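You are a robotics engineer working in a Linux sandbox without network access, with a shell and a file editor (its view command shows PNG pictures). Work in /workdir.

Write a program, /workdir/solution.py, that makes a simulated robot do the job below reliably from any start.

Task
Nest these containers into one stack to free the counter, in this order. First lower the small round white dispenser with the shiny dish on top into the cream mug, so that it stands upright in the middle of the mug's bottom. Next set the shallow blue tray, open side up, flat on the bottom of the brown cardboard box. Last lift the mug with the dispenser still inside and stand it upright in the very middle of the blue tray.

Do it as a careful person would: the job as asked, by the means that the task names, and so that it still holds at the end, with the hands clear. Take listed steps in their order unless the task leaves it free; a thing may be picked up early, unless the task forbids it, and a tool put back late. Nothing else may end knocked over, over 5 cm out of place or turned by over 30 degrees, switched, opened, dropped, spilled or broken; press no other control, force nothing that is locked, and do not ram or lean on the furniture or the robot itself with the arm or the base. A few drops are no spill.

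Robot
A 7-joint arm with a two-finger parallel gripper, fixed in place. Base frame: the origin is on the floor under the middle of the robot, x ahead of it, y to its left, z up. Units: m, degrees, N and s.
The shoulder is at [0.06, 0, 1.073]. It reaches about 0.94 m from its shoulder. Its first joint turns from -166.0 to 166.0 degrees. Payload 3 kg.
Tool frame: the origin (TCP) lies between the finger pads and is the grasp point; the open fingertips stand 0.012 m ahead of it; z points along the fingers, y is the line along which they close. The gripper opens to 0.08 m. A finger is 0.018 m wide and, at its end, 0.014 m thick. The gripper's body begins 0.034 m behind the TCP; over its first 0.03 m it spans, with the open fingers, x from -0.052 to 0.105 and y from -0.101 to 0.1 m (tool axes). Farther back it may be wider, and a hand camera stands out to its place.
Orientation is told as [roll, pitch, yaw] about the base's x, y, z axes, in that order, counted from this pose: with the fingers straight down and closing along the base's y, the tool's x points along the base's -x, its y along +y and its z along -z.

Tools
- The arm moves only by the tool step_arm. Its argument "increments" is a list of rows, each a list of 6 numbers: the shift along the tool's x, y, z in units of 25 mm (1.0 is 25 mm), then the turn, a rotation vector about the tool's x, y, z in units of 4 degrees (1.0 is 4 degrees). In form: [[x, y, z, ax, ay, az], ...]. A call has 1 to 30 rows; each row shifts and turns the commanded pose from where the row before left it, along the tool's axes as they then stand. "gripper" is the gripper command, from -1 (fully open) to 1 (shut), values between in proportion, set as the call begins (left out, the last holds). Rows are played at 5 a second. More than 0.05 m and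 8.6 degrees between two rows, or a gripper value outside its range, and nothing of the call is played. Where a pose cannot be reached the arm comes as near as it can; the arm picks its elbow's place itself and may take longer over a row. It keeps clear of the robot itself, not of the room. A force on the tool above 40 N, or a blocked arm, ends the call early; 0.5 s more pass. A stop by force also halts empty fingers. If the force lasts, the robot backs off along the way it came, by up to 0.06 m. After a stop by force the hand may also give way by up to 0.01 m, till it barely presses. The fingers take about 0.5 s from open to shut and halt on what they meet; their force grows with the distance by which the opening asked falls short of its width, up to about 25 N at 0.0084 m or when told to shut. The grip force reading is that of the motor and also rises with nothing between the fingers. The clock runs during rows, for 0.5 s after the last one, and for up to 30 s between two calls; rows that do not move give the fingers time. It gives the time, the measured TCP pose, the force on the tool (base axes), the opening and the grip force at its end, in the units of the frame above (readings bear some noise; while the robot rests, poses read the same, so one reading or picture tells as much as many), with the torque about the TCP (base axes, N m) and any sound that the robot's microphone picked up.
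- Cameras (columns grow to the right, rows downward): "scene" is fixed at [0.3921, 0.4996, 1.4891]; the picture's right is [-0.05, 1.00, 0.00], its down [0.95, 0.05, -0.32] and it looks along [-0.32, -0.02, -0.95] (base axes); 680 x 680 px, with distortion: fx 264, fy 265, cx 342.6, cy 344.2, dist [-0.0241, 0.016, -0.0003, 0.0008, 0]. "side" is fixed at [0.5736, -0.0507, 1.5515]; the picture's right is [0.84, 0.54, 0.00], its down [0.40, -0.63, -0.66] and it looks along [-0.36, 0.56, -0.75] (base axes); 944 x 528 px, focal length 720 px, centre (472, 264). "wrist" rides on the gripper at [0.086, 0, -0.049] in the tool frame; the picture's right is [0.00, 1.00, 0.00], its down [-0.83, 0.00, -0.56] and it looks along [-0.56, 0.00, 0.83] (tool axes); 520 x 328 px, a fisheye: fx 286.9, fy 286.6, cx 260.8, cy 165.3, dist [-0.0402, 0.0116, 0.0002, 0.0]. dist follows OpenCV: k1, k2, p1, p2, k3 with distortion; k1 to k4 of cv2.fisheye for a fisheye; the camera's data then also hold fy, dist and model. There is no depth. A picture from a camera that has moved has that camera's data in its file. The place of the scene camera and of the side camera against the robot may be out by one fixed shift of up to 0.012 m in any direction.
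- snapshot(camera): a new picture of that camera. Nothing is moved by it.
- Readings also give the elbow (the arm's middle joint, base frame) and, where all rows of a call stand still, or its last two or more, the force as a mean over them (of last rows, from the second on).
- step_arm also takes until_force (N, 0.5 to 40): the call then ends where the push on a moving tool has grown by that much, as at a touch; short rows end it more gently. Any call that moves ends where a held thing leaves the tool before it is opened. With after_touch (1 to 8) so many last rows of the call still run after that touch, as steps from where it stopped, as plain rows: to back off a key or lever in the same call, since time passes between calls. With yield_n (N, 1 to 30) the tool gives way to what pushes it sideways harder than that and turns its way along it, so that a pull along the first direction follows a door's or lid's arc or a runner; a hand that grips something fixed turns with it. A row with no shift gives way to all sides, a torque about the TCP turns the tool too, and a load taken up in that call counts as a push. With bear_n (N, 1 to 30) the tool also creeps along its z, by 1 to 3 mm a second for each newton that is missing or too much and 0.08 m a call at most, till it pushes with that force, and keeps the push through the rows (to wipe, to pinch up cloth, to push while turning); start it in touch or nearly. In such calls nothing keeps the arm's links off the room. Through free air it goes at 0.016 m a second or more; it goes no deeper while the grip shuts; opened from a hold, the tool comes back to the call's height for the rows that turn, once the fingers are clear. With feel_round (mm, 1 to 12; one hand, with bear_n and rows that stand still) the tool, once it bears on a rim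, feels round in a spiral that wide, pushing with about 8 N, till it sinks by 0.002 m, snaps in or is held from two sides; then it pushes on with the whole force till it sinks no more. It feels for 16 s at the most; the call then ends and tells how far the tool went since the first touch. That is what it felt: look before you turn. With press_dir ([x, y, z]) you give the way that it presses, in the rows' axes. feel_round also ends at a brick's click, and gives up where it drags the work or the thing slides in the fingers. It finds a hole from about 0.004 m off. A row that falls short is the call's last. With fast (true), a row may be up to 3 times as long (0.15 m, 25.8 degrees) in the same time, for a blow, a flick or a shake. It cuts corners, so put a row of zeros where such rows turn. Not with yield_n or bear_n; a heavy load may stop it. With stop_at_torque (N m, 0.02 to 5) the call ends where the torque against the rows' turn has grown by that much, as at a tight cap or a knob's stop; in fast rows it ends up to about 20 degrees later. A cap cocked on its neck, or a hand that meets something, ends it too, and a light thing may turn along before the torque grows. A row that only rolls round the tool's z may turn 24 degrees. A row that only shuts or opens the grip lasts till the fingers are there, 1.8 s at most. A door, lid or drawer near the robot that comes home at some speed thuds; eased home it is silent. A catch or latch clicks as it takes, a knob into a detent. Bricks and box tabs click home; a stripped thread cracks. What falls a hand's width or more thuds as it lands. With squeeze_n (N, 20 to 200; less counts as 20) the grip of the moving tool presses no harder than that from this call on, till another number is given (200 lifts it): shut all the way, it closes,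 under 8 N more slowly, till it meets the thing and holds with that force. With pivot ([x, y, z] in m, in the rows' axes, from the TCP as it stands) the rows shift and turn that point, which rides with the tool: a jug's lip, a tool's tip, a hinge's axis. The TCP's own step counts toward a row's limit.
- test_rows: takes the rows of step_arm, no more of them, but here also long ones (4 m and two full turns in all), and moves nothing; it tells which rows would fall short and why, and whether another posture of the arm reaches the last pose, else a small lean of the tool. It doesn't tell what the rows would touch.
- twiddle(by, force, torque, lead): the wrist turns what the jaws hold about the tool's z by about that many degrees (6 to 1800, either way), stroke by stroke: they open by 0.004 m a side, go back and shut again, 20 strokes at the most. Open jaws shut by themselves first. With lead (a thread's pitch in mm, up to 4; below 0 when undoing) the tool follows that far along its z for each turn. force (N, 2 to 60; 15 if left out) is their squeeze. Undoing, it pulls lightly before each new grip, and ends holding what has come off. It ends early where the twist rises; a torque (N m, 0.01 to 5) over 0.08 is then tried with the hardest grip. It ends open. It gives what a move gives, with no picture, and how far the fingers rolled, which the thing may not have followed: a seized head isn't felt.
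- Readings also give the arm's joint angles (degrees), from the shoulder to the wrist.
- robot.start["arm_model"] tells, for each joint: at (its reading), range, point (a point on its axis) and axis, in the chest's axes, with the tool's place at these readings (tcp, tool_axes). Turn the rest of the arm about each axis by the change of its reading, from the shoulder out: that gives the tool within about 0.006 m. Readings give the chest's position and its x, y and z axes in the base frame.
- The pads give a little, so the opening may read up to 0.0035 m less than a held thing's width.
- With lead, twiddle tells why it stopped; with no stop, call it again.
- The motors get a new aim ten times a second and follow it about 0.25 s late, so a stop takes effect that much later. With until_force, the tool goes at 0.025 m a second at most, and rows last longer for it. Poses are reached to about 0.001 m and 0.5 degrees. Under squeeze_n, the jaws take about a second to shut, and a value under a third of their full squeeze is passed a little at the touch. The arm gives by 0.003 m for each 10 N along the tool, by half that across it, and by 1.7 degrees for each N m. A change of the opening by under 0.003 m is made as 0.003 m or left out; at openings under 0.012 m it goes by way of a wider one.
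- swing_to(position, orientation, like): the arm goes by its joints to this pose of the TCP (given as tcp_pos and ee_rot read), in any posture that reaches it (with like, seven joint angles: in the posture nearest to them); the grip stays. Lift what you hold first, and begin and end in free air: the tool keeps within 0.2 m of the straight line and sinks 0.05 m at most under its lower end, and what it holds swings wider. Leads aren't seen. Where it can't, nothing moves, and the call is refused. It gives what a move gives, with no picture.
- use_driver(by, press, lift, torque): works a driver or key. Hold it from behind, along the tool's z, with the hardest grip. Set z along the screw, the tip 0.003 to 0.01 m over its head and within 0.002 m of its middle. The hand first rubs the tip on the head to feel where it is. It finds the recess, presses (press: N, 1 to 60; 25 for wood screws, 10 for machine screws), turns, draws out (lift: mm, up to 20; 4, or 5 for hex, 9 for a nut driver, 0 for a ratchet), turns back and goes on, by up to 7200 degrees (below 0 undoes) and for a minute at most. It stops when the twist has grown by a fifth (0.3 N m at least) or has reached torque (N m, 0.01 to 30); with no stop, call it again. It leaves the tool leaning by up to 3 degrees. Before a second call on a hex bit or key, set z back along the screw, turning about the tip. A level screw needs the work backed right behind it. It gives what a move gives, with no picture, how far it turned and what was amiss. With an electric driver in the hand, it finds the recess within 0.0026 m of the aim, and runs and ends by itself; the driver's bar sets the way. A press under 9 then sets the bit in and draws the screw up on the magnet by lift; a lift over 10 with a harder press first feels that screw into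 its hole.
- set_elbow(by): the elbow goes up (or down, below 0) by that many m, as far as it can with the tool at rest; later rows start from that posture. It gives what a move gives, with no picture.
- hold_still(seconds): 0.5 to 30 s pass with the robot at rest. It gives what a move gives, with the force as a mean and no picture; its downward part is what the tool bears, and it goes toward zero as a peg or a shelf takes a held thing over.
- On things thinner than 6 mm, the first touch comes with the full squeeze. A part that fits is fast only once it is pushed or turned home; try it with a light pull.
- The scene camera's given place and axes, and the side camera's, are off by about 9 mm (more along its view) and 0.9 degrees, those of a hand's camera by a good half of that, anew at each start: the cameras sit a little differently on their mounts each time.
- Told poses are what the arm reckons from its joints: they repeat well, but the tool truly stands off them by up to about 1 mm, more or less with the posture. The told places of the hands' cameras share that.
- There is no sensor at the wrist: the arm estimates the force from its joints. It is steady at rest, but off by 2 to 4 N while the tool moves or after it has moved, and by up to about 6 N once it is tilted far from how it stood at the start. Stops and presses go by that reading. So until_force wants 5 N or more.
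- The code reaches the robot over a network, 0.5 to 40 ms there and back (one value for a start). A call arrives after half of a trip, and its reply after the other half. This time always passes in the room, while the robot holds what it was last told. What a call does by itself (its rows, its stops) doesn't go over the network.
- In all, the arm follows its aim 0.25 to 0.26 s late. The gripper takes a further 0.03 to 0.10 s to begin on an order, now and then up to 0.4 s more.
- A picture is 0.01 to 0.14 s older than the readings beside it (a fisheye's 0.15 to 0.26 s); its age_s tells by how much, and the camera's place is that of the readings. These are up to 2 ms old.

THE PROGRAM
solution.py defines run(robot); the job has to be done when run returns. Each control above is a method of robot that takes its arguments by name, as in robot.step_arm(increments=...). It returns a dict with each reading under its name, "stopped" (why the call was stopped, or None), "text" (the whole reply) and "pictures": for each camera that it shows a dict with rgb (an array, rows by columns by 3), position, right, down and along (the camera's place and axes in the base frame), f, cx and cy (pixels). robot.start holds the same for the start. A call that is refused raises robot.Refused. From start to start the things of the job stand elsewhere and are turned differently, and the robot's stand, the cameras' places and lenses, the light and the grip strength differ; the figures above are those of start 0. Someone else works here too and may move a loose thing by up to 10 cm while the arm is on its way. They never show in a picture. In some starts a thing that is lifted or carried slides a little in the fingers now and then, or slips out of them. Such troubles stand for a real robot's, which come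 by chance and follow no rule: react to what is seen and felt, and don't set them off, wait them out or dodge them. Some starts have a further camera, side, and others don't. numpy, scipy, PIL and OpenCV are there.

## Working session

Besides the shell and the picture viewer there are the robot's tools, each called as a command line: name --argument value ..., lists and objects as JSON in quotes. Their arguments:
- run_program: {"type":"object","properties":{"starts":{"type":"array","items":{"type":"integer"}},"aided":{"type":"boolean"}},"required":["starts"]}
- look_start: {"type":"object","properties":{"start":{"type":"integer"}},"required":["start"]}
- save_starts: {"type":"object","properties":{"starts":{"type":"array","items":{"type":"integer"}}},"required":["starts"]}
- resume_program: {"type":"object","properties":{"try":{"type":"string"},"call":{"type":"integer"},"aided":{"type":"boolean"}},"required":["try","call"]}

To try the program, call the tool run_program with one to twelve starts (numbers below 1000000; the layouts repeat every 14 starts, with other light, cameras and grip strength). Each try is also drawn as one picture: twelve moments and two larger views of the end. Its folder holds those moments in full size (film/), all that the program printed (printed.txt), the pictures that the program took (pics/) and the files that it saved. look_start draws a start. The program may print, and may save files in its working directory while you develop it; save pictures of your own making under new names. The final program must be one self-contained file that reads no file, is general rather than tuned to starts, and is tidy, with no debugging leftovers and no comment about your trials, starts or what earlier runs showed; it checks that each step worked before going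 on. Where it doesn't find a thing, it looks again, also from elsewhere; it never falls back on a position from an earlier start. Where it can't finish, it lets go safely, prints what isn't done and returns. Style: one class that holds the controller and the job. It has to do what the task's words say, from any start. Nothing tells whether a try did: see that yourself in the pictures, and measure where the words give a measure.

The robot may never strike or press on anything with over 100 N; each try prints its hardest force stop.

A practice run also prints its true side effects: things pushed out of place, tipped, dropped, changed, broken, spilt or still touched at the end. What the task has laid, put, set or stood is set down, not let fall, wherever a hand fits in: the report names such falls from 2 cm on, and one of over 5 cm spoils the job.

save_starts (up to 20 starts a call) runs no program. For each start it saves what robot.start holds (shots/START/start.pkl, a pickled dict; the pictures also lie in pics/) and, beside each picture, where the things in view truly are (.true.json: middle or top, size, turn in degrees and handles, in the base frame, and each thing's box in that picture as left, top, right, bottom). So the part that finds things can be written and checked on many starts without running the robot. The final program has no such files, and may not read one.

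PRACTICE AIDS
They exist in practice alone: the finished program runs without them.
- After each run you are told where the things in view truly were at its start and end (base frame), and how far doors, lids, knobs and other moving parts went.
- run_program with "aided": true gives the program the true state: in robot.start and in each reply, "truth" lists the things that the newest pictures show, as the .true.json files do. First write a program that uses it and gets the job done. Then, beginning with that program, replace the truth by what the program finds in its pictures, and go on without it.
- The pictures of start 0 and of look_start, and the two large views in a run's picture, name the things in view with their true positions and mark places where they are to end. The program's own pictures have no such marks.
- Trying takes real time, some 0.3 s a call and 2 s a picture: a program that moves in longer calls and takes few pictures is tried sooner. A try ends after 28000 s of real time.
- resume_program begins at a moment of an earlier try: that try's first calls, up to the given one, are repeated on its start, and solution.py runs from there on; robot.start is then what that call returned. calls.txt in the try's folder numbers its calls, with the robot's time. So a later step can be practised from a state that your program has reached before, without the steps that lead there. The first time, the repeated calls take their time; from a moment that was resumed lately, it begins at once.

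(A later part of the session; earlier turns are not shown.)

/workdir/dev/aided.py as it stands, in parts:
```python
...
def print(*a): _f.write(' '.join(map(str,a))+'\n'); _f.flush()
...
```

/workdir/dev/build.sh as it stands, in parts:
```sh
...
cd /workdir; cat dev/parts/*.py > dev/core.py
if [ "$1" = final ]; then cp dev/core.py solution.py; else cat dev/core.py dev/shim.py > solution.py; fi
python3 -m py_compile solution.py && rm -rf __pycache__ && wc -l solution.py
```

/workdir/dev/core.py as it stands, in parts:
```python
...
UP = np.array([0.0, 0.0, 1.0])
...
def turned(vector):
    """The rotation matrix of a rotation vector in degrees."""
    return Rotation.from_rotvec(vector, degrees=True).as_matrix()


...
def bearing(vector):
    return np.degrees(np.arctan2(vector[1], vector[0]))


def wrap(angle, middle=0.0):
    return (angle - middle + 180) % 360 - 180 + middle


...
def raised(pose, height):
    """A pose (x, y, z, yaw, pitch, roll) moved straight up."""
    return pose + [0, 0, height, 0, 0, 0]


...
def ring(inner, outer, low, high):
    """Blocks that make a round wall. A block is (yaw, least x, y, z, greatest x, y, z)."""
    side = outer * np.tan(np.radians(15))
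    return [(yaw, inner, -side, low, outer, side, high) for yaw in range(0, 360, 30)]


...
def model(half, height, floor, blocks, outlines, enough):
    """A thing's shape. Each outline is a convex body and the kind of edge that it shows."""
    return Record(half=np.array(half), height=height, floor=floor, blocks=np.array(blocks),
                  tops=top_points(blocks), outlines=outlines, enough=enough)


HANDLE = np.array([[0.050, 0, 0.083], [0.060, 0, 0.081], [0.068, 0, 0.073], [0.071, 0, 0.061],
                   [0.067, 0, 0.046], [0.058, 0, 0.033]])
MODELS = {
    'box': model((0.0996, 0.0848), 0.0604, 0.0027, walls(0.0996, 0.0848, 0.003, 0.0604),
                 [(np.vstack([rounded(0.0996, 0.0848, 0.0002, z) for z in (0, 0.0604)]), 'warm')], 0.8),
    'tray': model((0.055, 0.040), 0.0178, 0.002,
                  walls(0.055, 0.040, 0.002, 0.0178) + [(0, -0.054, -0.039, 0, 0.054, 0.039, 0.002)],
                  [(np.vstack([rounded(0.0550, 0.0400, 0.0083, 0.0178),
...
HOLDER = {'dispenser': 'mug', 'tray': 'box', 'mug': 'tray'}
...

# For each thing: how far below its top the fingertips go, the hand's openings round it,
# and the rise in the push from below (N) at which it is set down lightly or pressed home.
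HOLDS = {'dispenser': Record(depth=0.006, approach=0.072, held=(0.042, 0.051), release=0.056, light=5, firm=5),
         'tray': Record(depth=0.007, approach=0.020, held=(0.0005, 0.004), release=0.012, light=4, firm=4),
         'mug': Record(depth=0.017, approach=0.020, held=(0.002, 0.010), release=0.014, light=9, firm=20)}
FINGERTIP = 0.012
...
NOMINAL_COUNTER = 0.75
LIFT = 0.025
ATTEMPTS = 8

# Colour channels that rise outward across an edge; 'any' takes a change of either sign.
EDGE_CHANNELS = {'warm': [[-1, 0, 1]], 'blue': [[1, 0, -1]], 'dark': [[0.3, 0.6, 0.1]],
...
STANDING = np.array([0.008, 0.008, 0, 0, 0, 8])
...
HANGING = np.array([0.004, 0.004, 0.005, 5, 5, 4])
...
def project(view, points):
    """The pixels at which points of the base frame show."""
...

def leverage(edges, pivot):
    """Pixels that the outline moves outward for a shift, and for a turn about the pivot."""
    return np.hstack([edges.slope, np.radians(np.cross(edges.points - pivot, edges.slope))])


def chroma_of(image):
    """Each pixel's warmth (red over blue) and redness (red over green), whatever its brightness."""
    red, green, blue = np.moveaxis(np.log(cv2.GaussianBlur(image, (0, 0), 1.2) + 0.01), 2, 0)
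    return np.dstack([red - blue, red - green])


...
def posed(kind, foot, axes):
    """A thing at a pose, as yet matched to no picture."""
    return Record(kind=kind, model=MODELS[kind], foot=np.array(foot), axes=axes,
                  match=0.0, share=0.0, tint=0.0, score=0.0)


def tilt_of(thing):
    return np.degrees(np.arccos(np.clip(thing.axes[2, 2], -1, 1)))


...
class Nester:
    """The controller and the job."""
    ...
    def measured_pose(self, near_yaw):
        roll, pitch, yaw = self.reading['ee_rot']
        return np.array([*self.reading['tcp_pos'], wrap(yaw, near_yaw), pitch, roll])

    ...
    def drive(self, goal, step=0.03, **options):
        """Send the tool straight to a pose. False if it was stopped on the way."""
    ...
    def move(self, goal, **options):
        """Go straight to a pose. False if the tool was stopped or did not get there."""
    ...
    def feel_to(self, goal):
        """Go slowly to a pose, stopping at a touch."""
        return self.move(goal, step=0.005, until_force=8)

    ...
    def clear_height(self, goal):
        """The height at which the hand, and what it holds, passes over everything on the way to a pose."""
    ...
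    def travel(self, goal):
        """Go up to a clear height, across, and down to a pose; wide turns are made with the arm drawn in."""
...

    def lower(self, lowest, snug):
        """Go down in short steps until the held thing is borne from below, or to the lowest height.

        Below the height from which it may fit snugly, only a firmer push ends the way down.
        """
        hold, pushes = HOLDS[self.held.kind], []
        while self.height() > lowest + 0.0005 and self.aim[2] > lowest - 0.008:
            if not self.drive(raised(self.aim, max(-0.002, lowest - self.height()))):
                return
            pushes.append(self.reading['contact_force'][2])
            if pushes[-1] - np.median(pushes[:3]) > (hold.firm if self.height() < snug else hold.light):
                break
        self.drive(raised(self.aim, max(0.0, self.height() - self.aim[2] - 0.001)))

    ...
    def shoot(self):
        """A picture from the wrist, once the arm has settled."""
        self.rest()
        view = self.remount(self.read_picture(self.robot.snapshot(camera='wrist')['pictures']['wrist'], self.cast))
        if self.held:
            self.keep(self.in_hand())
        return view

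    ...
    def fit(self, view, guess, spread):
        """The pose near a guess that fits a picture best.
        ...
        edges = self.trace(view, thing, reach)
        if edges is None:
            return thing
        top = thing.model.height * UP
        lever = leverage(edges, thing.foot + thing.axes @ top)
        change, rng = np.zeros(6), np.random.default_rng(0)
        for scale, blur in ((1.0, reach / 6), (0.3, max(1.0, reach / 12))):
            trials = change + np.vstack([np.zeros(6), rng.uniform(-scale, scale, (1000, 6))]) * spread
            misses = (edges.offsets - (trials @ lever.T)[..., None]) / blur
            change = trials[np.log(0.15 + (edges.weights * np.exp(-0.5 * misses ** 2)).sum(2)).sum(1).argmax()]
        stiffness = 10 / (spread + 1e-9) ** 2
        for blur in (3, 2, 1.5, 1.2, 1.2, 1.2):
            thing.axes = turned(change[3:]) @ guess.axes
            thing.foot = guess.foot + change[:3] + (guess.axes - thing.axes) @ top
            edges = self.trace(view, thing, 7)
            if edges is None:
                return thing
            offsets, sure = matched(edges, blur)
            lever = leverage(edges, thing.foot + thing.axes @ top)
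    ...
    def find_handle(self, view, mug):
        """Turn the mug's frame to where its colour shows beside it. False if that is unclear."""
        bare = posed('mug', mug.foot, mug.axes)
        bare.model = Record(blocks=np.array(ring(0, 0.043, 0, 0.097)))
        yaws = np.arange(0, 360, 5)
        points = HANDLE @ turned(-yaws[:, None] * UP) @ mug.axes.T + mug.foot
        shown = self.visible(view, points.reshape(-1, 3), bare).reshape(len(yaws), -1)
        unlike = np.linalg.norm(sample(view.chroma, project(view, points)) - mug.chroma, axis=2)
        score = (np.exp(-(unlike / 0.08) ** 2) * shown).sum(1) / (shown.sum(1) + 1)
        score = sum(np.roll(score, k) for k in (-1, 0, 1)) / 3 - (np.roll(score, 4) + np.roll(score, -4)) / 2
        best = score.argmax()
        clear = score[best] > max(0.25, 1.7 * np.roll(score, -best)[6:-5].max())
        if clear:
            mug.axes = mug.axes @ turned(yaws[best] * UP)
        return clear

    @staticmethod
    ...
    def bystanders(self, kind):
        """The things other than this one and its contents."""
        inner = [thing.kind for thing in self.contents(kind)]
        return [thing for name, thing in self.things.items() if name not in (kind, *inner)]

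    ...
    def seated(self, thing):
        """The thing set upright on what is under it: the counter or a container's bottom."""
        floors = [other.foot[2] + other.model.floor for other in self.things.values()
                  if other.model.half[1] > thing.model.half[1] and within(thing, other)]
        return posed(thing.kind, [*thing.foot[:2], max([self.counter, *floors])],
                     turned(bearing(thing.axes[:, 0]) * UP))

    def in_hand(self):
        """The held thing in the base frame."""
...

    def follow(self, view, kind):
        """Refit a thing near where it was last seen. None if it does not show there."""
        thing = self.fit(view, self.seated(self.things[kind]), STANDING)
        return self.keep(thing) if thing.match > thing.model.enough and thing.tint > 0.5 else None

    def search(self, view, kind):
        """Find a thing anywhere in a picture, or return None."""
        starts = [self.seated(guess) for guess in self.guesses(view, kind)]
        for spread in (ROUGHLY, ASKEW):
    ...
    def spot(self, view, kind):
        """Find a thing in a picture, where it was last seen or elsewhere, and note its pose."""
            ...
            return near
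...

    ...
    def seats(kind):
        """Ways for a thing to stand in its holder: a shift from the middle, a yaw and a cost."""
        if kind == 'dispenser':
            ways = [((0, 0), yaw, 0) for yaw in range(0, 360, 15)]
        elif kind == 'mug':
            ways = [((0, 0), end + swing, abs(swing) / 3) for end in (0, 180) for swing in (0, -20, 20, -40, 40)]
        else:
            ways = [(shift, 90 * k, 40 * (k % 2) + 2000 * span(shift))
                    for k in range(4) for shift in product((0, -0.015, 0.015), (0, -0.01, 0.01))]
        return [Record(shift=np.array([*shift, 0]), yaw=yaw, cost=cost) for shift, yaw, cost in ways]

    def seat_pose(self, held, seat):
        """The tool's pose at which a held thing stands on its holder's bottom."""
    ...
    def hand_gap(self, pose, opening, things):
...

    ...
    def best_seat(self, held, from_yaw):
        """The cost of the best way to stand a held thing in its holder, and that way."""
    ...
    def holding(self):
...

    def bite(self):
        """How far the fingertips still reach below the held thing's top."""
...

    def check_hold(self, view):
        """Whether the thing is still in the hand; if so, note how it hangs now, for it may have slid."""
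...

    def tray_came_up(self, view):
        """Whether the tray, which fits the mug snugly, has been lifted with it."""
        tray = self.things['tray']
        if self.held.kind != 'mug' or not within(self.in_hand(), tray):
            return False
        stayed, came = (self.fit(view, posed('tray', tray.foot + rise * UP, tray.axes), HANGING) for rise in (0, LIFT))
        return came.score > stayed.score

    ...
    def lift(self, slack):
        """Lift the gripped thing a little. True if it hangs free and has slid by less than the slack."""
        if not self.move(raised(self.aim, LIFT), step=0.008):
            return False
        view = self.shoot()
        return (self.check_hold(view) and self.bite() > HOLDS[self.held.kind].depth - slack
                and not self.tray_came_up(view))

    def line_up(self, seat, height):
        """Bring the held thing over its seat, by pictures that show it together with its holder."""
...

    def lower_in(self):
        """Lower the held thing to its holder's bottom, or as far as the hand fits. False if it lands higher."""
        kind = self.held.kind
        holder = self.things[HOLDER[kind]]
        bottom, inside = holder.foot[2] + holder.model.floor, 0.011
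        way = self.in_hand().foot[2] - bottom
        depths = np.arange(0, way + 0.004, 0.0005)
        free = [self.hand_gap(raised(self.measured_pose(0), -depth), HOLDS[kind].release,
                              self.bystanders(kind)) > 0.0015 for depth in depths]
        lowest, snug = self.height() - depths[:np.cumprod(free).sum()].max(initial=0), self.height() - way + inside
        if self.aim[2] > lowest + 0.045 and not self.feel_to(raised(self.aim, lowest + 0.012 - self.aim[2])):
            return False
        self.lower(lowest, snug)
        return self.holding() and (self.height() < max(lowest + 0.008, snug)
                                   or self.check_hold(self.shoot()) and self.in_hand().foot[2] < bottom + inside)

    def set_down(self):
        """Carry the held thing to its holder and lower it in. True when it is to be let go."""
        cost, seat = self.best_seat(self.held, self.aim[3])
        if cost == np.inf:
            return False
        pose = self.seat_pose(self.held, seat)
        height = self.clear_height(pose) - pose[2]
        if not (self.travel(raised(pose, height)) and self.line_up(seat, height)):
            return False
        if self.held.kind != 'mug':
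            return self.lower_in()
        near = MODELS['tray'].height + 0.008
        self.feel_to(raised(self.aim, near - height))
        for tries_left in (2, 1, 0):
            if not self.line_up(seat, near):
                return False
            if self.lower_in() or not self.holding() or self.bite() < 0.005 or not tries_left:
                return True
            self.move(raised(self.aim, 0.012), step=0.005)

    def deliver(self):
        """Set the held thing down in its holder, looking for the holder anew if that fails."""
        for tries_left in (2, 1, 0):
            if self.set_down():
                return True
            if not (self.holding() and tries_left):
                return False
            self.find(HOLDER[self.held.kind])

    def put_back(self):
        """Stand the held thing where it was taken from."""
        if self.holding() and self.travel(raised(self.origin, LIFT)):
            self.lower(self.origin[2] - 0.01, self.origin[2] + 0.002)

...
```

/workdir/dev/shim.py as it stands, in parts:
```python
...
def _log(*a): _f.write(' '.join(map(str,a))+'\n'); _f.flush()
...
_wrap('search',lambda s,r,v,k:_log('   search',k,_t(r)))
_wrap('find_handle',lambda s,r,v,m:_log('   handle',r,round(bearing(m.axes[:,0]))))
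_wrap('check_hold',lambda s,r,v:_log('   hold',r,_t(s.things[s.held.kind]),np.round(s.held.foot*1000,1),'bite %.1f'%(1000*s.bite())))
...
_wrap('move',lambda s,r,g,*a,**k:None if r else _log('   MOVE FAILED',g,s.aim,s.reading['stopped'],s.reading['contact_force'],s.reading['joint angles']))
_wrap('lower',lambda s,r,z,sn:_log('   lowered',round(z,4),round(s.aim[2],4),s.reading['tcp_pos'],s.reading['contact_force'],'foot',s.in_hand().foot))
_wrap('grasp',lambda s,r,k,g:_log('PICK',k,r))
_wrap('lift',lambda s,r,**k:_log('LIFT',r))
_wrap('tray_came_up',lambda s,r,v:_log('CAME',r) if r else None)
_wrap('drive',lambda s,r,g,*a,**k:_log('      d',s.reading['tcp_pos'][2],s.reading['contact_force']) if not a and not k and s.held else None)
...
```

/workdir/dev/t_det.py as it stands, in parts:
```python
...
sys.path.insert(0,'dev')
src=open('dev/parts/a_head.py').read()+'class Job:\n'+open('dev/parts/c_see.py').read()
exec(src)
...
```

resume_program --try "008_start2" --call 135 --aided true

```text
start 2: the program ran to its end; ended at 260 s after 147 calls; force stops 0; side effects: mug is still touched; picture: runs/014_start2/film.png
truly, at the start (base frame, m): alcohol dispenser middle [0.373, 0.465, 0.784], turned -70.0 degrees; mug middle [0.386, 0.25, 0.797], turned 5.0 degrees; parts tray middle [0.455, 0.746, 0.759], turned -93.0 degrees; box for repaired phones top [0.568, 0.56, 0.752], turned 0.0 degrees; notebook middle [0.638, 0.37, 0.756], turned 85.0 degrees
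truly, at the end (base frame, m): alcohol dispenser middle [0.567, 0.557, 0.798], turned -83.0 degrees; mug middle [0.586, 0.557, 0.804], turned 2.0 degrees; parts tray middle [0.568, 0.557, 0.762], turned -180.0 degrees; box for repaired phones middle [0.568, 0.56, 0.78], turned 0.0 degrees; notebook middle [0.638, 0.37, 0.756], turned 85.0 degrees; pliers middle [0.627, 0.722, 0.758], turned -15.0 degrees; insulating tape middle [0.508, 0.86, 0.759], turned 0.0 degrees; cotton bud pot middle [0.78, 0.87, 0.797], turned 0.0 degrees; marker pen middle [0.548, 0.95, 0.759], turned 0.0 degrees
1 [1.5, 2.5, 2.6, 3.5, 4.4, 5.3, 5.2, 5.2, 6.2, 5.0, 5.1, 6.0] (0.769, [0.3, -0.6, -4.7], 0, 0.753)
-1 [5.9, 4.9, 4.9, 3.8, 2.8, 2.9, 1.6, 0.4, -0.3, -0.2, -1.4, -2.4, -2.6, -3.7, -3.6, -3.5, -3.8, -4.0, -3.9, -3.8, -3.8, -3.8] (0.769, [1.1, 0.5, -3.7], 0, 0.753)
play 9.359999999999992
1 [1.7, 1.8, 3.6, 3.7, 3.4, 4.6, 4.5, 3.4, 4.4, 4.0, 4.0, 4.8] (0.767, [1.6, -2.6, -2.5], 0, 0.753)
-1 [3.0, 1.9, 1.8, 0.5, -0.6, -0.4, -1.3, -1.5, -1.5, -1.3, -2.5, -2.4, -0.7, -0.9, -1.2, -2.1, -2.0, -1.1, -2.3, -2.2, -1.2, -1.2] (0.767, [2.8, -1.7, -5.2], 0, 0.753)
play 5.719999999999935
1 [1.8, 2.5, 2.6, 2.5, 2.3, 2.4, 2.2, 2.0, 3.2, 3.0, 1.9, 1.6] (0.764, [0.8, -2.6, -4.2], 0, 0.753)
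-1 [1.6, 0.4, -0.4, 0.7, -0.7, 0.3, -0.7, 0.2, 0.5, 0.5, 0.1, 0.2, 0.2, 0.3, 0.1, 0.1, -0.1, -0.1, 0.1, 0.6, 0.5, 0.4] (0.764, [1.5, -1.0, -5.4], 0, 0.753)
play 2.0400000000000347
(0.762, [0.2, -2.3, -0.1], 0, 0.753)
(0.762, [2.0, -2.0, 2.2], 0, 0.753)
(0.76, [0.5, -3.7, 4.0], 0, 0.753)
(0.759, [1.6, -1.8, 5.5], 0, 0.753)
(0.757, [1.6, -2.6, 6.4], 0, 0.753)
(0.756, [1.3, -4.1, 7.7], 0, 0.753)
```

```bash
cd /workdir && python3 - <<'E'
import glob,re
rel={2:0,20:0,21:-2,22:0,23:-3,24:-1,25:1,26:-3,27:0,28:0,29:-2,31:2,32:-1,34:-7,35:-1,36:0,37:-6,38:5,39:4,40:2,41:-1,42:-1,43:0}
for s in rel:
    d=(glob.glob('runs/011_start%d'%s)+glob.glob('runs/013_start%d'%s))[0]
    L=open(d+'/log.txt').read().split('\n')
    i=[k for k,l in enumerate(L) if 'lowered' in l][-1]; j=i-1
    while L[j].startswith('      d'): j-=1
    g=[l for l in L[:i] if l.startswith('GRIP')][-1]; g=re.search(r'\] (-?\d+) ',g).group(1)
    rows=[(float(l.split()[1]),float(l.split()[-1][:-1])) for l in L[j+1:i-1]]
    print('%2d L%2d rel%3d g%4s'%(s,s%14,rel[s],g),' '.join('%.0f:%.0f'%((z-rows[-1][0])*1000,f) for z,f in rows[-11:]))
E
```

```text
 2 L 2 rel  0 g 390 8:-4 6:-2 6:2 6:6 6:8 5:10 5:12 4:12 3:13 1:14 0:17
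20 L 6 rel  0 g 225 10:-3 9:2 9:5 9:9 8:8 7:10 5:11 4:10 2:11 0:13 0:16
21 L 7 rel -2 g  60 9:-1 7:0 5:-0 3:0 1:-0 0:4 0:6 0:10 0:13 0:16 0:19
22 L 8 rel  0 g 180 9:2 9:5 9:9 9:12 7:12 6:12 5:12 3:13 1:13 0:13 0:19
23 L 9 rel -3 g 225 8:-3 6:-3 4:-4 2:-3 0:0 0:4 0:8 -0:10 -0:12 -0:15 0:19
24 L10 rel -1 g 180 9:-3 9:0 8:4 7:6 6:6 4:7 2:7 0:7 0:11 0:15 0:17
25 L11 rel  1 g  45 8:2 8:4 7:7 6:8 5:8 2:8 1:7 0:12 0:13 0:17 0:20
26 L12 rel -3 g 120 8:-3 5:-3 3:-3 2:-2 1:-2 0:3 0:6 0:9 0:12 0:15 0:18
27 L13 rel  0 g 180 10:3 10:6 9:8 7:8 6:10 4:10 2:8 0:9 0:13 0:16 0:20
28 L 0 rel  0 g 180 9:0 8:3 8:6 6:7 5:7 3:8 1:8 0:10 0:12 0:16 0:19
29 L 1 rel -2 g 375 9:-2 7:-3 5:-2 3:-2 1:-3 1:-0 0:4 0:8 0:11 0:16 0:19
31 L 3 rel  2 g 180 12:-4 11:-4 8:-4 6:-3 5:-3 3:-4 0:-4 0:-1 0:3 0:7
32 L 4 rel -1 g 375 9:-1 9:3 8:5 8:7 7:9 5:9 3:8 1:8 0:10 0:13 0:16
34 L 6 rel -7 g 225 8:-3 8:0 7:3 6:5 6:7 5:10 4:12 1:11 0:13 0:15 0:18
35 L 7 rel -1 g  60 9:0 9:3 9:6 8:8 7:9 5:8 3:9 1:8 0:10 0:15 0:18
36 L 8 rel  0 g 180 10:-0 10:4 10:7 9:11 8:11 6:11 4:11 2:10 0:13 0:16 0:19
37 L 9 rel -6 g 225 8:-4 7:-4 4:-4 3:-4 1:-3 1:1 0:6 0:7 0:11 0:14 0:17
38 L10 rel  5 g 180 9:-3 6:-4 4:-5 3:-4 0:-5 0:-3 0:3 0:7 0:10 0:13 0:16
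39 L11 rel  4 g 390 8:-4 6:-4 4:-4 1:-3 1:-2 0:2 0:6 0:10 0:12 0:16 0:18
40 L12 rel  2 g 120 8:-2 6:-2 4:-2 1:-2 0:-0 0:3 0:7 0:10 0:13 0:16 0:19
41 L13 rel -1 g 180 10:-5 9:-2 9:2 8:3 7:6 6:7 5:7 3:8 1:8 0:10 0:16
42 L 0 rel -1 g 180 9:2 9:4 9:8 8:10 8:12 7:13 5:14 3:15 1:14 0:18 0:20
43 L 1 rel  0 g 360 9:-2 9:2 8:3 7:6 6:8 5:8 3:10 1:9 -0:11 -0:14 0:20
```

```bash
cd /workdir && cat > solution.py <<'E'
import numpy as np
from scipy.spatial.transform import Rotation as Ro
def run(robot):
    r=robot.start
    S={'R':Ro.from_euler('xyz',r['ee_rot'],degrees=True).as_matrix()*[-1,1,-1]}
    def go(*ds):
        r=robot.step_arm(increments=[[*(np.array(d)@S['R']/25),0,0,0] for d in ds])
        return r,{x['name'][:3]:x for x in r['truth']}
    cur=0
    for a in (3,5,7,9,11,13,15,17,19,21,23,25,27,30,33,36,39,42,45):
        r=robot.step_arm(increments=[[0,0,0,0,0,(a-cur)/4]],pivot=[-0.0007,0.0344,0.0]); cur=a
        S['R']=Ro.from_euler('xyz',r['ee_rot'],degrees=True).as_matrix()*[-1,1,-1]
        go([0,0,-4.4]); go([0,2,0]); go([0,-4,0]); go([0,0,0.0]); go([0,1,0]); go([0,0,0]); 
        fs=[];d=0
        for i in range(4):
            r,t=go([0,0,-1]); d+=1; fs.append(r['contact_force'][2])
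            if fs[-1]>-1.0: break
        z=r['tcp_pos'][2]
        r,t=go([0,0,d+4.4]); go([0,1,0])
        print(t['mug']['yaw']-t['par']['yaw']-180,fs,z,t['par']['foot_top_z'][0])
        if t['par']['foot_top_z'][0]>0.755:
            go([0,0,8]); r,t=go([0,0,-8])
            if t['par']['foot_top_z'][0]>0.755: break
E
```

```text
(no output)
```

resume_program --try "008_start2" --call 135 --aided true

```text
start 2: the program ran to its end; ended at 332 s after 244 calls; force stops 0; side effects: mug is still touched; picture: runs/015_start2/film.png
truly, at the start (base frame, m): alcohol dispenser middle [0.373, 0.465, 0.784], turned -70.0 degrees; mug middle [0.386, 0.25, 0.797], turned 5.0 degrees; parts tray middle [0.455, 0.746, 0.759], turned -93.0 degrees; box for repaired phones top [0.568, 0.56, 0.752], turned 0.0 degrees; notebook middle [0.638, 0.37, 0.756], turned 85.0 degrees
truly, at the end (base frame, m): alcohol dispenser middle [0.567, 0.564, 0.812], turned -127.0 degrees; mug middle [0.581, 0.551, 0.817], turned -43.0 degrees; parts tray middle [0.566, 0.562, 0.762], turned -180.0 degrees; box for repaired phones middle [0.568, 0.56, 0.78], turned 0.0 degrees; notebook middle [0.638, 0.37, 0.756], turned 85.0 degrees; pliers middle [0.627, 0.722, 0.758], turned -15.0 degrees; insulating tape middle [0.508, 0.86, 0.759], turned 0.0 degrees; cotton bud pot middle [0.78, 0.87, 0.797], turned 0.0 degrees; marker pen middle [0.548, 0.95, 0.759], turned 0.0 degrees
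-4.0 [-5.2, -5.0, -4.9, -4.8] 0.8521 0.753
-6.0 [-3.9, -2.8, -0.6] 0.8542 0.753
-9.0 [-5.2, -2.8, -0.8] 0.8544 0.753
-11.0 [-4.1, -3.6, -0.7] 0.8544 0.753
-13.0 [-5.8, -5.4, -3.5, -0.9] 0.8544 0.753
-14.0 [-5.8, -4.7, -2.6, -1.5] 0.8544 0.753
-15.0 [-4.8, -4.7, -1.9, -0.5] 0.8544 0.753
-17.0 [-7.2, -3.4, -2.2, -0.9] 0.8543 0.753
-18.0 [-2.6, -3.8, -3.8, -4.3] 0.8522 0.753
-20.0 [-3.2, -2.8, -4.0, -4.2] 0.8531 0.753
-22.0 [-6.0, -5.2, -2.7, -0.1] 0.8543 0.753
-24.0 [-4.6, -3.6, -3.9, -3.8] 0.8533 0.753
-26.0 [-4.3, -3.9, -4.7, -4.4] 0.8523 0.753
-30.0 [-5.9, -5.3, -3.0, -1.1] 0.8546 0.753
-33.0 [-3.6, -3.4, -2.3, -0.9] 0.8547 0.753
-35.0 [-4.1, -3.2, -2.3, -0.5] 0.8546 0.753
-38.0 [-3.2, -5.0, -4.2, -1.4] 0.8549 0.753
-40.0 [-4.8, -4.1, -4.5, -1.6] 0.8546 0.753
-43.0 [-3.5, -3.5, -2.7, -4.5] 0.8539 0.753
```

```bash
cd /workdir && cat > solution.py <<'E'
import numpy as np
from scipy.spatial.transform import Rotation as Ro
def run(robot):
    S={}
    def show(r):
        t={x['name'][:3]:x for x in r['truth']}
        print(r['tcp_pos'][2],r['contact_force'],t['mug']['centre'],t['mug']['foot_top_z'],t['mug']['tilt'],t['mug']['yaw'],t['par']['centre'],r['stopped'])
    def go(*ds,**k):
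        r=robot.step_arm(increments=[[*(np.array(d)@S['R']/25),0,0,0] for d in ds],**k)
        S['R']=Ro.from_euler('xyz',r['ee_rot'],degrees=True).as_matrix()*[-1,1,-1]
        return r
    r=robot.step_arm(increments=[[0,0,0,0,0,1.25]]*2,pivot=[-0.0007,0.0344,0.0])
    S['R']=Ro.from_euler('xyz',r['ee_rot'],degrees=True).as_matrix()*[-1,1,-1]
    for i in range(8):
        r=go([0,0,-2])
        if r['contact_force'][2]>4: break
    show(r); go([0,0,2])
    show(go([0,0,0],gripper=0.65)); r=go(*[[0,0,8]]*5); show(r)
    robot.hold_still(seconds=5); show(go([0,0,0],gripper=1-0.062/0.04))
    t={x['name'][:3]:x for x in r['truth']}; y=np.radians(t['mug']['yaw'])
    d=(np.array(t['mug']['centre'])-0.019*np.array([np.cos(y),np.sin(y),0])-r['tcp_pos'])*1000; d[2]=0
    go(d/3,d/3,d/3)
    r=robot.step_arm(increments=[[0,0,0,0,0,(r['ee_rot'][2]-2)/16]]*4)
    S['R']=Ro.from_euler('xyz',r['ee_rot'],degrees=True).as_matrix()*[-1,1,-1]
    r=go(*[[0,0,-5]]*10,until_force=8); show(r)
    for i in range(10):
        r=go([0,0,-2]); show(r)
        if r['contact_force'][2]>28: break
    show(go(*[[0,0,8]]*5))
E
```

```text
(no output)
```

resume_program --try "008_start2" --call 135 --aided true

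```text
start 2: the program ran to its end; ended at 185 s after 26 calls; force stops 0; side effects: none; picture: runs/016_start2/film.png
truly, at the start (base frame, m): alcohol dispenser middle [0.373, 0.465, 0.784], turned -70.0 degrees; mug middle [0.386, 0.25, 0.797], turned 5.0 degrees; parts tray middle [0.455, 0.746, 0.759], turned -93.0 degrees; box for repaired phones top [0.568, 0.56, 0.752], turned 0.0 degrees; notebook middle [0.638, 0.37, 0.756], turned 85.0 degrees
truly, at the end (base frame, m): alcohol dispenser middle [0.568, 0.564, 0.8], turned -93.0 degrees; mug middle [0.587, 0.557, 0.806], turned -9.0 degrees; parts tray middle [0.569, 0.556, 0.762], turned -178.0 degrees; box for repaired phones middle [0.568, 0.561, 0.78], turned 0.0 degrees; pliers middle [0.627, 0.722, 0.758], turned -15.0 degrees; notebook middle [0.638, 0.37, 0.756], turned 85.0 degrees; insulating tape middle [0.508, 0.86, 0.759], turned 0.0 degrees; cotton bud pot middle [0.78, 0.87, 0.797], turned 0.0 degrees; marker pen middle [0.548, 0.95, 0.759], turned 0.0 degrees
0.8541 [1.4, -0.7, 6.3] [0.586, 0.559, 0.81] [0.761, 0.86] 2 -8.0 [0.569, 0.562, 0.762] None
0.8542 [1.0, -1.4, -0.5] [0.586, 0.556, 0.806] [0.754, 0.859] 8 -9.0 [0.569, 0.555, 0.762] None
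0.8903 [2.8, -0.9, -1.1] [0.586, 0.556, 0.806] [0.754, 0.859] 8 -9.0 [0.569, 0.555, 0.762] None
0.8904 [2.2, 0.0, -1.2] [0.586, 0.556, 0.806] [0.754, 0.859] 8 -9.0 [0.569, 0.555, 0.762] None
0.8711 [1.4, -1.6, 0.3] [0.586, 0.556, 0.806] [0.754, 0.859] 8 -9.0 [0.569, 0.555, 0.762] stopped in row 6: the force on the tool changed by as much as was asked; the commanded pose now lies on the row's line, as far along as the tool got
0.871 [1.2, -1.9, 2.6] [0.586, 0.556, 0.806] [0.753, 0.859] 8 -9.0 [0.569, 0.555, 0.762] None
0.8709 [1.6, -2.1, 6.0] [0.586, 0.556, 0.806] [0.753, 0.859] 8 -9.0 [0.569, 0.555, 0.762] None
0.8708 [1.4, -2.5, 9.0] [0.586, 0.556, 0.806] [0.753, 0.859] 8 -9.0 [0.569, 0.555, 0.762] None
0.8711 [1.3, -3.0, 11.7] [0.587, 0.556, 0.806] [0.753, 0.859] 8 -9.0 [0.569, 0.555, 0.762] None
0.871 [0.5, -3.6, 15.0] [0.587, 0.557, 0.806] [0.753, 0.859] 8 -9.0 [0.569, 0.555, 0.762] None
0.8709 [0.5, -4.3, 17.9] [0.587, 0.557, 0.806] [0.753, 0.859] 8 -9.0 [0.569, 0.555, 0.762] None
0.8703 [0.1, -3.9, 19.0] [0.587, 0.557, 0.806] [0.752, 0.859] 8 -9.0 [0.569, 0.555, 0.762] None
0.8702 [-1.0, -2.8, 21.6] [0.587, 0.557, 0.806] [0.753, 0.859] 8 -9.0 [0.569, 0.556, 0.762] None
0.8701 [-0.4, -3.1, 23.9] [0.587, 0.557, 0.806] [0.753, 0.859] 8 -9.0 [0.569, 0.556, 0.762] None
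0.87 [-0.6, -3.5, 27.0] [0.587, 0.557, 0.806] [0.753, 0.859] 8 -9.0 [0.569, 0.556, 0.762] None
0.8904 [0.7, -0.9, -1.9] [0.587, 0.557, 0.806] [0.754, 0.859] 8 -9.0 [0.569, 0.556, 0.762] None
```

```bash
cd /workdir && cat > dev/off.py <<'E'
import sys,pickle,glob,json,re; sys.path.insert(0,'dev')
import numpy as np, cv2, core
from core import *
def load(path):
    d=pickle.load(open(path,'rb')); s=Nester.__new__(Nester)
    s.mount,s.counter,s.held=d['mount'],d['counter'],None
    s.things={k:posed(k,*v) for k,v in d['things'].items()}
    im=cv2.GaussianBlur(d['rgb'].astype(np.float32)+1,(0,0),0.9)
    bright=im[im[...,1]>=np.median(im[...,1])]; im/=d['cast']*np.median(bright[:,1])
    v=Record(**{k:x for k,x in d.items() if k not in('things','pic','held','mount','counter')},image=im,chroma=chroma_of(im))
    return s,v
YAW={0:-91,1:30,2:5,3:-101,4:20,5:90,6:-180,7:-30,8:-121,9:158,10:-132,11:-56,12:-63,13:154}
E
cat > dev/t_handle.py <<'E'
from off import *
cases=[]
for d in sorted(glob.glob('runs/01[13]_start*')+glob.glob('runs/008_start*')):
    n=int(d.split('start')[1]); txt=open(d+'/log.txt').read().split('\n'); cur=None; got=[]
    for l in txt:
        if l.startswith('#'): cur=int(l.split()[0][1:])
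        if l.startswith('GRIP mug'): break
        if l.startswith('   handle'): got.append(cur)
    cases+=[(d,n,k) for k in got[-1:]+got[:1]]
errs=[]
for d,n,k in cases:
    s,v=load('%s/v%02d.pkl'%(d,k)); m=s.spot(v,'mug')
    if m is None: continue
    m.axes=np.eye(3); ok=s.find_handle(v,m); e=wrap(bearing(m.axes[:,0])-YAW[n%14])
    rel=wrap(YAW[n%14]-bearing(m.foot-v.eye))
    errs.append((n%14,round(rel),ok,round(e,1)))
for L in range(14): print(L,[(b,c) if o else 'no' for a,b,o,c in errs if a==L])
e=np.array([x[3] for x in errs if x[2] and abs(x[3])<15]); print(len(e),e.mean(),e.std(),abs(e).max())
E
python3 dev/t_handle.py 2>&1 | sed 's/np.float64//g'
```

```text
0 [(-132, (1.0)), (-131, (1.0)), (-131, (1.0)), (-131, (1.0))]
1 [(-18, (0.0)), (-18, (0.0)), (-12, (0.0)), (-11, (0.0)), (-16, (0.0)), (-17, (0.0))]
2 [(-35, (0.0)), (-38, (0.0)), (-36, (0.0)), (-37, (0.0))]
3 [(-144, (1.0)), (-145, (1.0)), (-144, (1.0)), (-146, (1.0))]
4 [(-31, (0.0)), (-31, (0.0)), (-24, (0.0)), (-26, (0.0))]
5 [(60, (0.0)), (60, (0.0)), (61, (0.0)), (58, (0.0))]
6 [(139, (0.0)), (141, (0.0)), (130, (0.0)), (130, (5.0)), (133, (-5.0)), (133, (5.0))]
7 [(-68, (-0.0)), (-68, (-0.0)), (-66, (-0.0)), (-65, (-0.0)), (-65, (-0.0)), (-66, (-0.0))]
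8 [(-159, (1.0)), (-157, (1.0)), (-162, (1.0)), (-163, (1.0))]
9 [(122, (2.0)), (121, (2.0)), (119, (2.0)), (119, (2.0)), (115, (2.0)), (116, (2.0))]
10 [(179, (-3.0)), (179, (-3.0)), (178, (2.0)), (177, (2.0)), (134, (-3.0)), (-180, (-3.0))]
11 [(-49, (1.0)), (-50, (1.0)), (-48, (1.0)), (-46, (1.0)), (-51, (1.0)), (-49, (1.0))]
12 [(-113, (-2.0)), (-112, (-2.0)), (-107, (-2.0)), (-108, (-2.0)), (-108, (-2.0)), (-108, (-2.0))]
13 [(165, (1.0)), (164, (1.0)), (165, (1.0)), (163, (1.0)), (162, (1.0)), (162, (1.0))]
72 0.2916666666666667 1.6024070435857842 5.0
```

```bash
cd /workdir && cat > dev/t_h2.py <<'E'
from off import *
tiles=[]
for n in (34,20,38,37,26,33,2,27):
    d=(glob.glob('runs/01[13]_start%d'%n))[0]; cur=None; got=[]
    for l in open(d+'/log.txt'):
        if l.startswith('#'): cur=int(l.split()[0][1:])
        if l.startswith('GRIP mug'): break
        if l.startswith('   handle'): got.append(cur)
    s,v=load('%s/v%02d.pkl'%(d,got[-1])); m=s.spot(v,'mug')
    p=project(v,HANDLE@turned(YAW[n%14]*UP).T+m.foot); c=p.mean(0).astype(int)
    x0,y0=max(0,c[0]-40),max(0,c[1]-40)
    im=cv2.resize(v.rgb[y0:y0+80,x0:x0+80],None,fx=4,fy=4,interpolation=cv2.INTER_CUBIC)
    for q in p: cv2.circle(im,tuple(((q-[x0,y0]+0.5)*4).astype(int)),2,(255,0,0),-1)
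    tiles.append(im)
cv2.imwrite('viz/m.png',np.vstack([np.hstack(tiles[:4]),np.hstack(tiles[4:])])[...,::-1])
E
python3 dev/t_h2.py
```

```text
(no output)
```

View /workdir/viz/m.png

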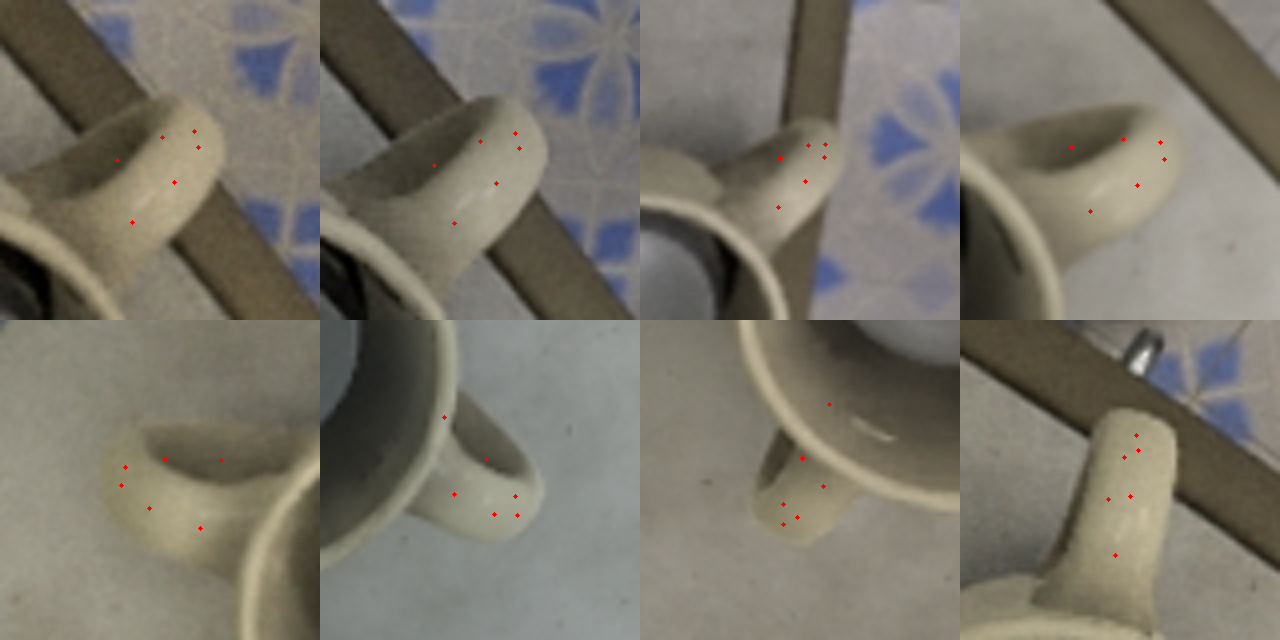

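```bash
cd /workdir && cat > dev/t_h3.py <<'E'
from off import *
cases=[]
for d in sorted(glob.glob('runs/01[13]_start*')+glob.glob('runs/008_start*')):
    n=int(d.split('start')[1]); cur=None; got=[]
    for l in open(d+'/log.txt'):
        if l.startswith('#'): cur=int(l.split()[0][1:])
        if l.startswith('GRIP mug'): break
        if l.startswith('   handle'): got.append(cur)
    s,v=load('%s/v%02d.pkl'%(d,got[-1])); m=s.spot(v,'mug')
    m.axes=np.eye(3); s.find_handle(v,m); cases.append((s,v,m,YAW[n%14],n))
def body(p):
    pts=np.vstack([[0.036,p[0]],p[1:13].reshape(-1,2),[0.036,p[13]]])
    c=np.array([0.04,0.056]); out=[]
    for x,z in pts:
        r=np.array([x,z])-c; r/=np.linalg.norm(r)
        for y,inset in ((p[14],0),(p[15],p[16])):
            for sg in (1,-1): out.append([x-inset*r[0],sg*y,z-inset*r[1]])
    return np.array(out)
def trace(s,v,m,yaw,B,reach):
    h=posed('mug',m.foot,turned(yaw*UP)); h.model=Record(blocks=np.array(ring(0,0.043,0,0.097)),outlines=[(B,'any')])
    return s.trace(v,h,reach)
def score(p):
    B=body(p); t=[]
    for s,v,m,yaw,n in cases[::2]:
        e=trace(s,v,m,yaw,B,7)
        if e: t.append((e.weights*np.exp(-0.5*(e.offsets/1.0)**2)).sum(1).mean())
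    return np.mean(t)
p=np.array([0.087,0.052,0.088,0.063,0.085,0.072,0.076,0.076,0.061,0.072,0.044,0.061,0.029,0.018,0.004,0.0075,0.002])
best=score(p); print(best)
for st in (0.002,0.001,0.0005):
  for rep in range(2):
    for i in range(len(p)):
        for sg in (1,-1):
            q=p.copy(); q[i]+=sg*st*(0.5 if i>13 else 1); sc=score(q)
            if sc>best: best,p=sc,q; break
  print(round(best,3),np.round(p*1000,1).tolist())
B=body(p); errs=[]
for s,v,m,yaw,n in cases:
    y0=bearing(m.axes[:,0]); e=trace(s,v,m,y0,B,10)
    if e is None: errs.append((n%14,None)); continue
    turns=np.arange(-7,7.1,0.25); mis=e.offsets-turns[:,None,None]*leverage(e,m.foot)[:,5:]
    b=turns[np.log(0.15+(e.weights*np.exp(-0.5*mis**2)).sum(2)).sum(1).argmax()]
    errs.append((n%14,round(float(wrap(y0+b-yaw)),1)))
print(sorted(errs,key=lambda x:x[0]))
E
time python3 dev/t_h3.py
```

```text
0.271044750743566
0.5 [89.0, 52.0, 84.0, 61.0, 83.0, 70.0, 74.0, 76.0, 59.0, 72.0, 44.0, 61.0, 27.0, 16.0, 3.0, 6.5, 2.0]
0.509 [90.0, 52.0, 84.0, 61.0, 83.0, 70.0, 74.0, 76.0, 59.0, 73.0, 43.0, 62.0, 27.0, 16.0, 3.0, 6.5, 2.0]
0.512 [90.5, 52.0, 84.0, 61.0, 83.0, 70.0, 74.0, 76.0, 59.0, 73.0, 43.5, 62.5, 26.5, 16.0, 3.0, 6.5, 2.0]
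[(0, 0.8), (0, 0.5), (1, None), (1, None), (1, None), (2, -0.2), (2, -0.2), (3, 0.5), (3, 0.5), (4, None), (4, None), (5, -0.2), (5, -0.5), (6, 0.8), (6, 0.2), (6, 0.8), (7, 0.5), (7, 0.5), (7, 0.2), (8, 0.2), (8, 0.5), (9, 0.5), (9, 0.5), (9, 0.2), (10, -0.2), (10, -0.2), (10, -0.2), (11, -0.5), (11, -0.2), (11, -0.2), (12, 0.0), (12, 0.2), (12, 0.0), (13, -0.5), (13, -0.2), (13, -0.5)]
real	0m5.626s
user	0m7.741s
sys	0m0.204s
```

```bash
cd /workdir && python3 - <<'E'
import sys; sys.path.insert(0,'dev'); from ed import sub
sub('a_head.py',
('''HANDLE = np.array([[0.050, 0, 0.083], [0.060, 0, 0.081], [0.068, 0, 0.073], [0.071, 0, 0.061],
                   [0.067, 0, 0.046], [0.058, 0, 0.033]])
''','''# Points along the middle of the mug's handle, and the outline of its strap.
HANDLE = np.array([[0.050, 0, 0.083], [0.060, 0, 0.081], [0.068, 0, 0.073], [0.071, 0, 0.061],
                   [0.067, 0, 0.046], [0.058, 0, 0.033]])
STRAP = np.array([[0.040 + (x - 0.040) * size, side * y, 0.056 + (z - 0.056) * size]
                  for x, z in ((0.036, 0.0905), (0.052, 0.084), (0.061, 0.083), (0.070, 0.074), (0.076, 0.059),
                               (0.073, 0.0435), (0.0625, 0.0265), (0.036, 0.016))
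                  for y, size in ((0.003, 1), (0.0065, 0.943)) for side in (1, -1)])
'''),
('''# For each thing: how far below its top the fingertips go, the hand's openings round it,
# and the rise in the push from below (N) at which it is set down lightly or pressed home.
''','''# For each thing: how far below its top the fingertips go, and the hand's openings round it.
'''),(', light=5, firm=5',''),(', light=4, firm=4',''),(', light=9, firm=20',''),
('LIFT = 0.025\n','''LIFT = 0.025
BORNE = 5.0  # The rise in the push from below (N) which tells that a thing has landed.
TWISTS = (3.5, -3, 0.5, 6.5, -6.5, 0)  # The mug fits the tray snugly, and is turned to and fro until it goes in.
'''))
sub('c_see.py',
('''        """Turn the mug's frame to where its colour shows beside it. False if that is unclear."""
        bare = posed('mug', mug.foot, mug.axes)
        bare.model = Record(blocks=np.array(ring(0, 0.043, 0, 0.097)))
''','''        """Turn the mug's frame to its handle, roughly by colour and finely by outline. False if that is unclear."""
        strap = posed('mug', mug.foot, mug.axes)
        strap.model = Record(blocks=np.array(ring(0, 0.043, 0, 0.097)), outlines=[(STRAP, 'any')])
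'''),("reshape(-1, 3), bare)","reshape(-1, 3), strap)"),
('''        clear = score[best] > max(0.25, 1.7 * np.roll(score, -best)[6:-5].max())
        if clear:
            mug.axes = mug.axes @ turned(yaws[best] * UP)
        return clear
''','''        strap.axes = mug.axes @ turned(yaws[best] * UP)
        edges = self.trace(view, strap, 10)
        if edges is None or score[best] < max(0.25, 1.7 * np.roll(score, -best)[6:-5].max()):
            return False
        turns = np.linspace(-7, 7, 57)
        best = agreement(edges, turns[:, None] * leverage(edges, mug.foot)[:, 5], 1.0).argmax()
        mug.axes = strap.axes @ turned(turns[best] * UP)
        return True
'''),
('''            misses = (edges.offsets - (trials @ lever.T)[..., None]) / blur
            change = trials[np.log(0.15 + (edges.weights * np.exp(-0.5 * misses ** 2)).sum(2)).sum(1).argmax()]
''','''            change = trials[agreement(edges, trials @ lever.T, blur).argmax()]
'''))
sub('a_head.py',('''def leverage(edges''','''def agreement(edges, moves, blur):
    """How well an outline would lie on the edges after each row of outward moves in pixels."""
    misses = (edges.offsets - moves[..., None]) / blur
    return np.log(0.15 + (edges.weights * np.exp(-0.5 * misses ** 2)).sum(2)).sum(1)


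def leverage(edges'''))
s=open('dev/parts/b_move.py').read()
a=s.index('    def lower(self')
s=s[:a]+'''    def lower(self, lowest):
        """Go down in short steps until the held thing is borne from below, or to the lowest height."""
        pushes = []
        while self.height() > lowest + 0.0005 and self.aim[2] > lowest - 0.004:
            if not self.drive(raised(self.aim, max(-0.002, lowest - self.height()))):
                return
            pushes.append(self.reading['contact_force'][2])
            if pushes[-1] > np.median(pushes[:3]) + BORNE:
                break
        self.drive(raised(self.aim, max(0.0, self.height() - self.aim[2] - 0.001)))

'''
open('dev/parts/b_move.py','w').write(s)
sub('d_find.py',('''        thing = self.fit(view, self.seated(self.things[kind]), STANDING)
        return self.keep''','''        thing = self.fit(view, self.seated(self.things[kind]), STANDING)
        if thing.match < 0.8 and kind in ('mug', 'tray'):
            leaning = self.fit(view, self.things[kind], HANGING)
            if leaning.match > max(0.9, thing.match + 0.15) and tilt_of(leaning) > 4:
                thing = leaning
        return self.keep'''))
s=open('dev/parts/e_job.py').read()
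a=s.index('    def lower_in('); b=s.index('    def deliver(')
s=s[:a]+'''    def lower_in(self):
        """Lower the held thing to its holder's bottom, or as far as the hand fits. False if it lands higher."""
        kind = self.held.kind
        holder = self.things[HOLDER[kind]]
        bottom = holder.foot[2] + holder.model.floor
        depths = np.arange(0, self.in_hand().foot[2] - bottom + 0.004, 0.0005)
        free = [self.hand_gap(raised(self.measured_pose(0), -depth), HOLDS[kind].release,
                              self.bystanders(kind)) > 0.0015 for depth in depths]
        lowest = self.height() - depths[:np.cumprod(free).sum()].max(initial=0)
        if self.aim[2] > lowest + 0.045 and not self.feel_to(raised(self.aim, lowest + 0.012 - self.aim[2])):
            return False
        self.lower(lowest)
        return self.holding() and (self.height() < lowest + 0.008
                                   or self.check_hold(self.shoot()) and self.in_hand().foot[2] < bottom + 0.0055)

    def ease_in(self, seat):
        """Lower the mug into the tray; where it catches, lift it and try again at another twist."""
        tray = MODELS['tray']
        near = tray.height + 0.006
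        self.feel_to(raised(self.aim, self.seat_pose(self.held, seat)[2] + near - self.aim[2]))
        for twist in TWISTS:
            if not self.line_up(Record(shift=seat.shift, yaw=seat.yaw + twist), near):
                return False
            above = self.aim
            if self.lower_in():
                return True
            caught = self.height()
            inside = self.in_hand().foot[2] < self.things['tray'].foot[2] + tray.height - 0.002
            if inside and twist == TWISTS[-1] or self.bite() < 0.005:
                return True
            if not (self.holding() and self.move(above, step=0.005)):
                return False
            if inside and self.tray_came_up(self.shoot(), self.height() - caught):
                self.lower(caught - 0.008)
                return True
        return False

    def set_down(self):
        """Carry the held thing to its holder and lower it in. True when it is to be let go."""
        cost, seat = self.best_seat(self.held, self.aim[3])
        if cost == np.inf:
            return False
        pose = self.seat_pose(self.held, seat)
        height = self.clear_height(pose) - pose[2]
        if not (self.travel(raised(pose, height)) and self.line_up(seat, height)):
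            return False
        return self.ease_in(seat) if self.held.kind == 'mug' else self.lower_in()

'''+s[b:]
open('dev/parts/e_job.py','w').write(s)
sub('e_job.py',('self.lower(self.origin[2] - 0.01, self.origin[2] + 0.002)','self.lower(self.origin[2] - 0.005)'),
('def tray_came_up(self, view):','def tray_came_up(self, view, rise):'),
("tray.foot + rise * UP, tray.axes), HANGING) for rise in (0, LIFT))","tray.foot + up * UP, tray.axes), HANGING) for up in (0, rise))"),
('self.tray_came_up(view))','self.tray_came_up(view, LIFT))'),
('(0, -20, 20, -40, 40)','(0, -22.5, 22.5, -45, 45)'))
s=open('dev/shim.py').read().replace("lambda s,r,z,sn:","lambda s,r,z:").replace("lambda s,r,v:_log('CAME'","lambda s,r,v,z:_log('CAME'").replace("round(bearing(m.axes[:,0]))","round(bearing(m.axes[:,0]),1)"); open('dev/shim.py','w').write(s)
E
sh dev/build.sh; awk 'length>120{print FILENAME": "FNR}' dev/core.py; python3 dev/t_handle.py 2>&1 | sed 's/np.float64//g' | tr -d '() '
cat > dev/t_came.py <<'E'
from off import *
def test(d,k,tray=None,rise=0.015):
    s,v=load('%s/v%02d.pkl'%(d,k)); t=tray or s.things['tray']
    a,b=(s.fit(v,posed('tray',t.foot+up*UP,t.axes),HANGING) for up in (0,rise))
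    return '%.2f/%.2f(z%.0f,%.0f)'%(a.score,b.score,(a.foot[2]-t.foot[2])*1000,(b.foot[2]-t.foot[2])*1000)
s,v=load('runs/008_start2/v30.pkl'); t=s.things['tray']
print('came',[test('runs/008_start2',k,t,r) for k,r in((33,0.008),(34,0.017),(35,0.017))])
out=[]
for d in sorted(glob.glob('runs/01[13]_start*')):
    ks=[int(l.split()[0][1:]) for l in open(d+'/log.txt') if l.startswith('#') and 865<float(re.search(r'\[ *\S+ +\S+ +(\S+)',l).group(1))<880 and float(l.split()[-1])<0.007]
    if ks and 'start33' not in d: out.append(test(d,ks[-1]))
print('stayed',out)
E
python3 dev/t_came.py
```

```text
1090 solution.py
0[-132,0.8,-131,0.2,-131,0.5,-131,0.2]
1['no','no','no','no','no','no']
2[-35,-0.2,'no',-36,-0.2,-37,-0.2]
3[-144,0.5,-145,0.5,-144,0.5,-146,0.2]
4['no','no','no','no']
5[60,-0.2,60,-0.2,61,-0.5,58,-0.5]
6[139,0.7,141,0.5,130,0.2,130,0.5,133,0.8,133,0.7]
7[-68,0.5,-68,0.5,-66,0.2,-65,0.5,-65,0.2,-66,-0.0]
8[-159,0.2,-157,0.2,-162,0.5,-163,0.7]
9[122,0.5,121,0.5,119,0.5,119,0.5,115,0.2,116,0.2]
10[179,-0.3,179,-0.3,178,-0.3,177,-0.0,134,-0.3,-180,0.0]
11[-49,-0.5,-50,-0.5,-48,-0.2,-46,-0.5,-51,-0.2,-49,-0.2]
12[-113,0.0,-112,-0.2,-107,0.2,-108,0.2,-108,0.0,-108,0.0]
13[165,-0.5,164,-0.2,165,-0.2,163,0.0,162,-0.5,162,-0.2]
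610.098360655737704920.378301555176224940.8
came ['0.89/0.89(z8,8)', '0.45/0.90(z0,18)', '0.36/0.42(z-0,16)']
stayed ['0.90/0.66(z0,14)', '0.90/0.73(z0,10)', '0.90/0.72(z0,14)', '0.91/0.91(z-0,14)', '0.88/0.70(z0,13)', '0.91/0.91(z-0,14)', '0.91/0.90(z1,6)', '0.88/0.62(z0,10)', '0.91/0.91(z-0,14)', '0.91/0.90(z-0,13)', '0.90/0.86(z1,6)', '0.91/0.86(z0,14)', '0.90/0.86(z-0,5)', '0.90/0.73(z0,13)', '0.90/0.86(z0,4)', '0.91/0.90(z-0,14)', '0.90/0.72(z0,11)', '0.90/0.90(z-0,14)', '0.90/0.71(z1,12)', '0.89/0.62(z0,10)', '0.91/0.87(z0,14)', '0.91/0.90(z-0,14)', '0.91/0.89(z0,5)']
```

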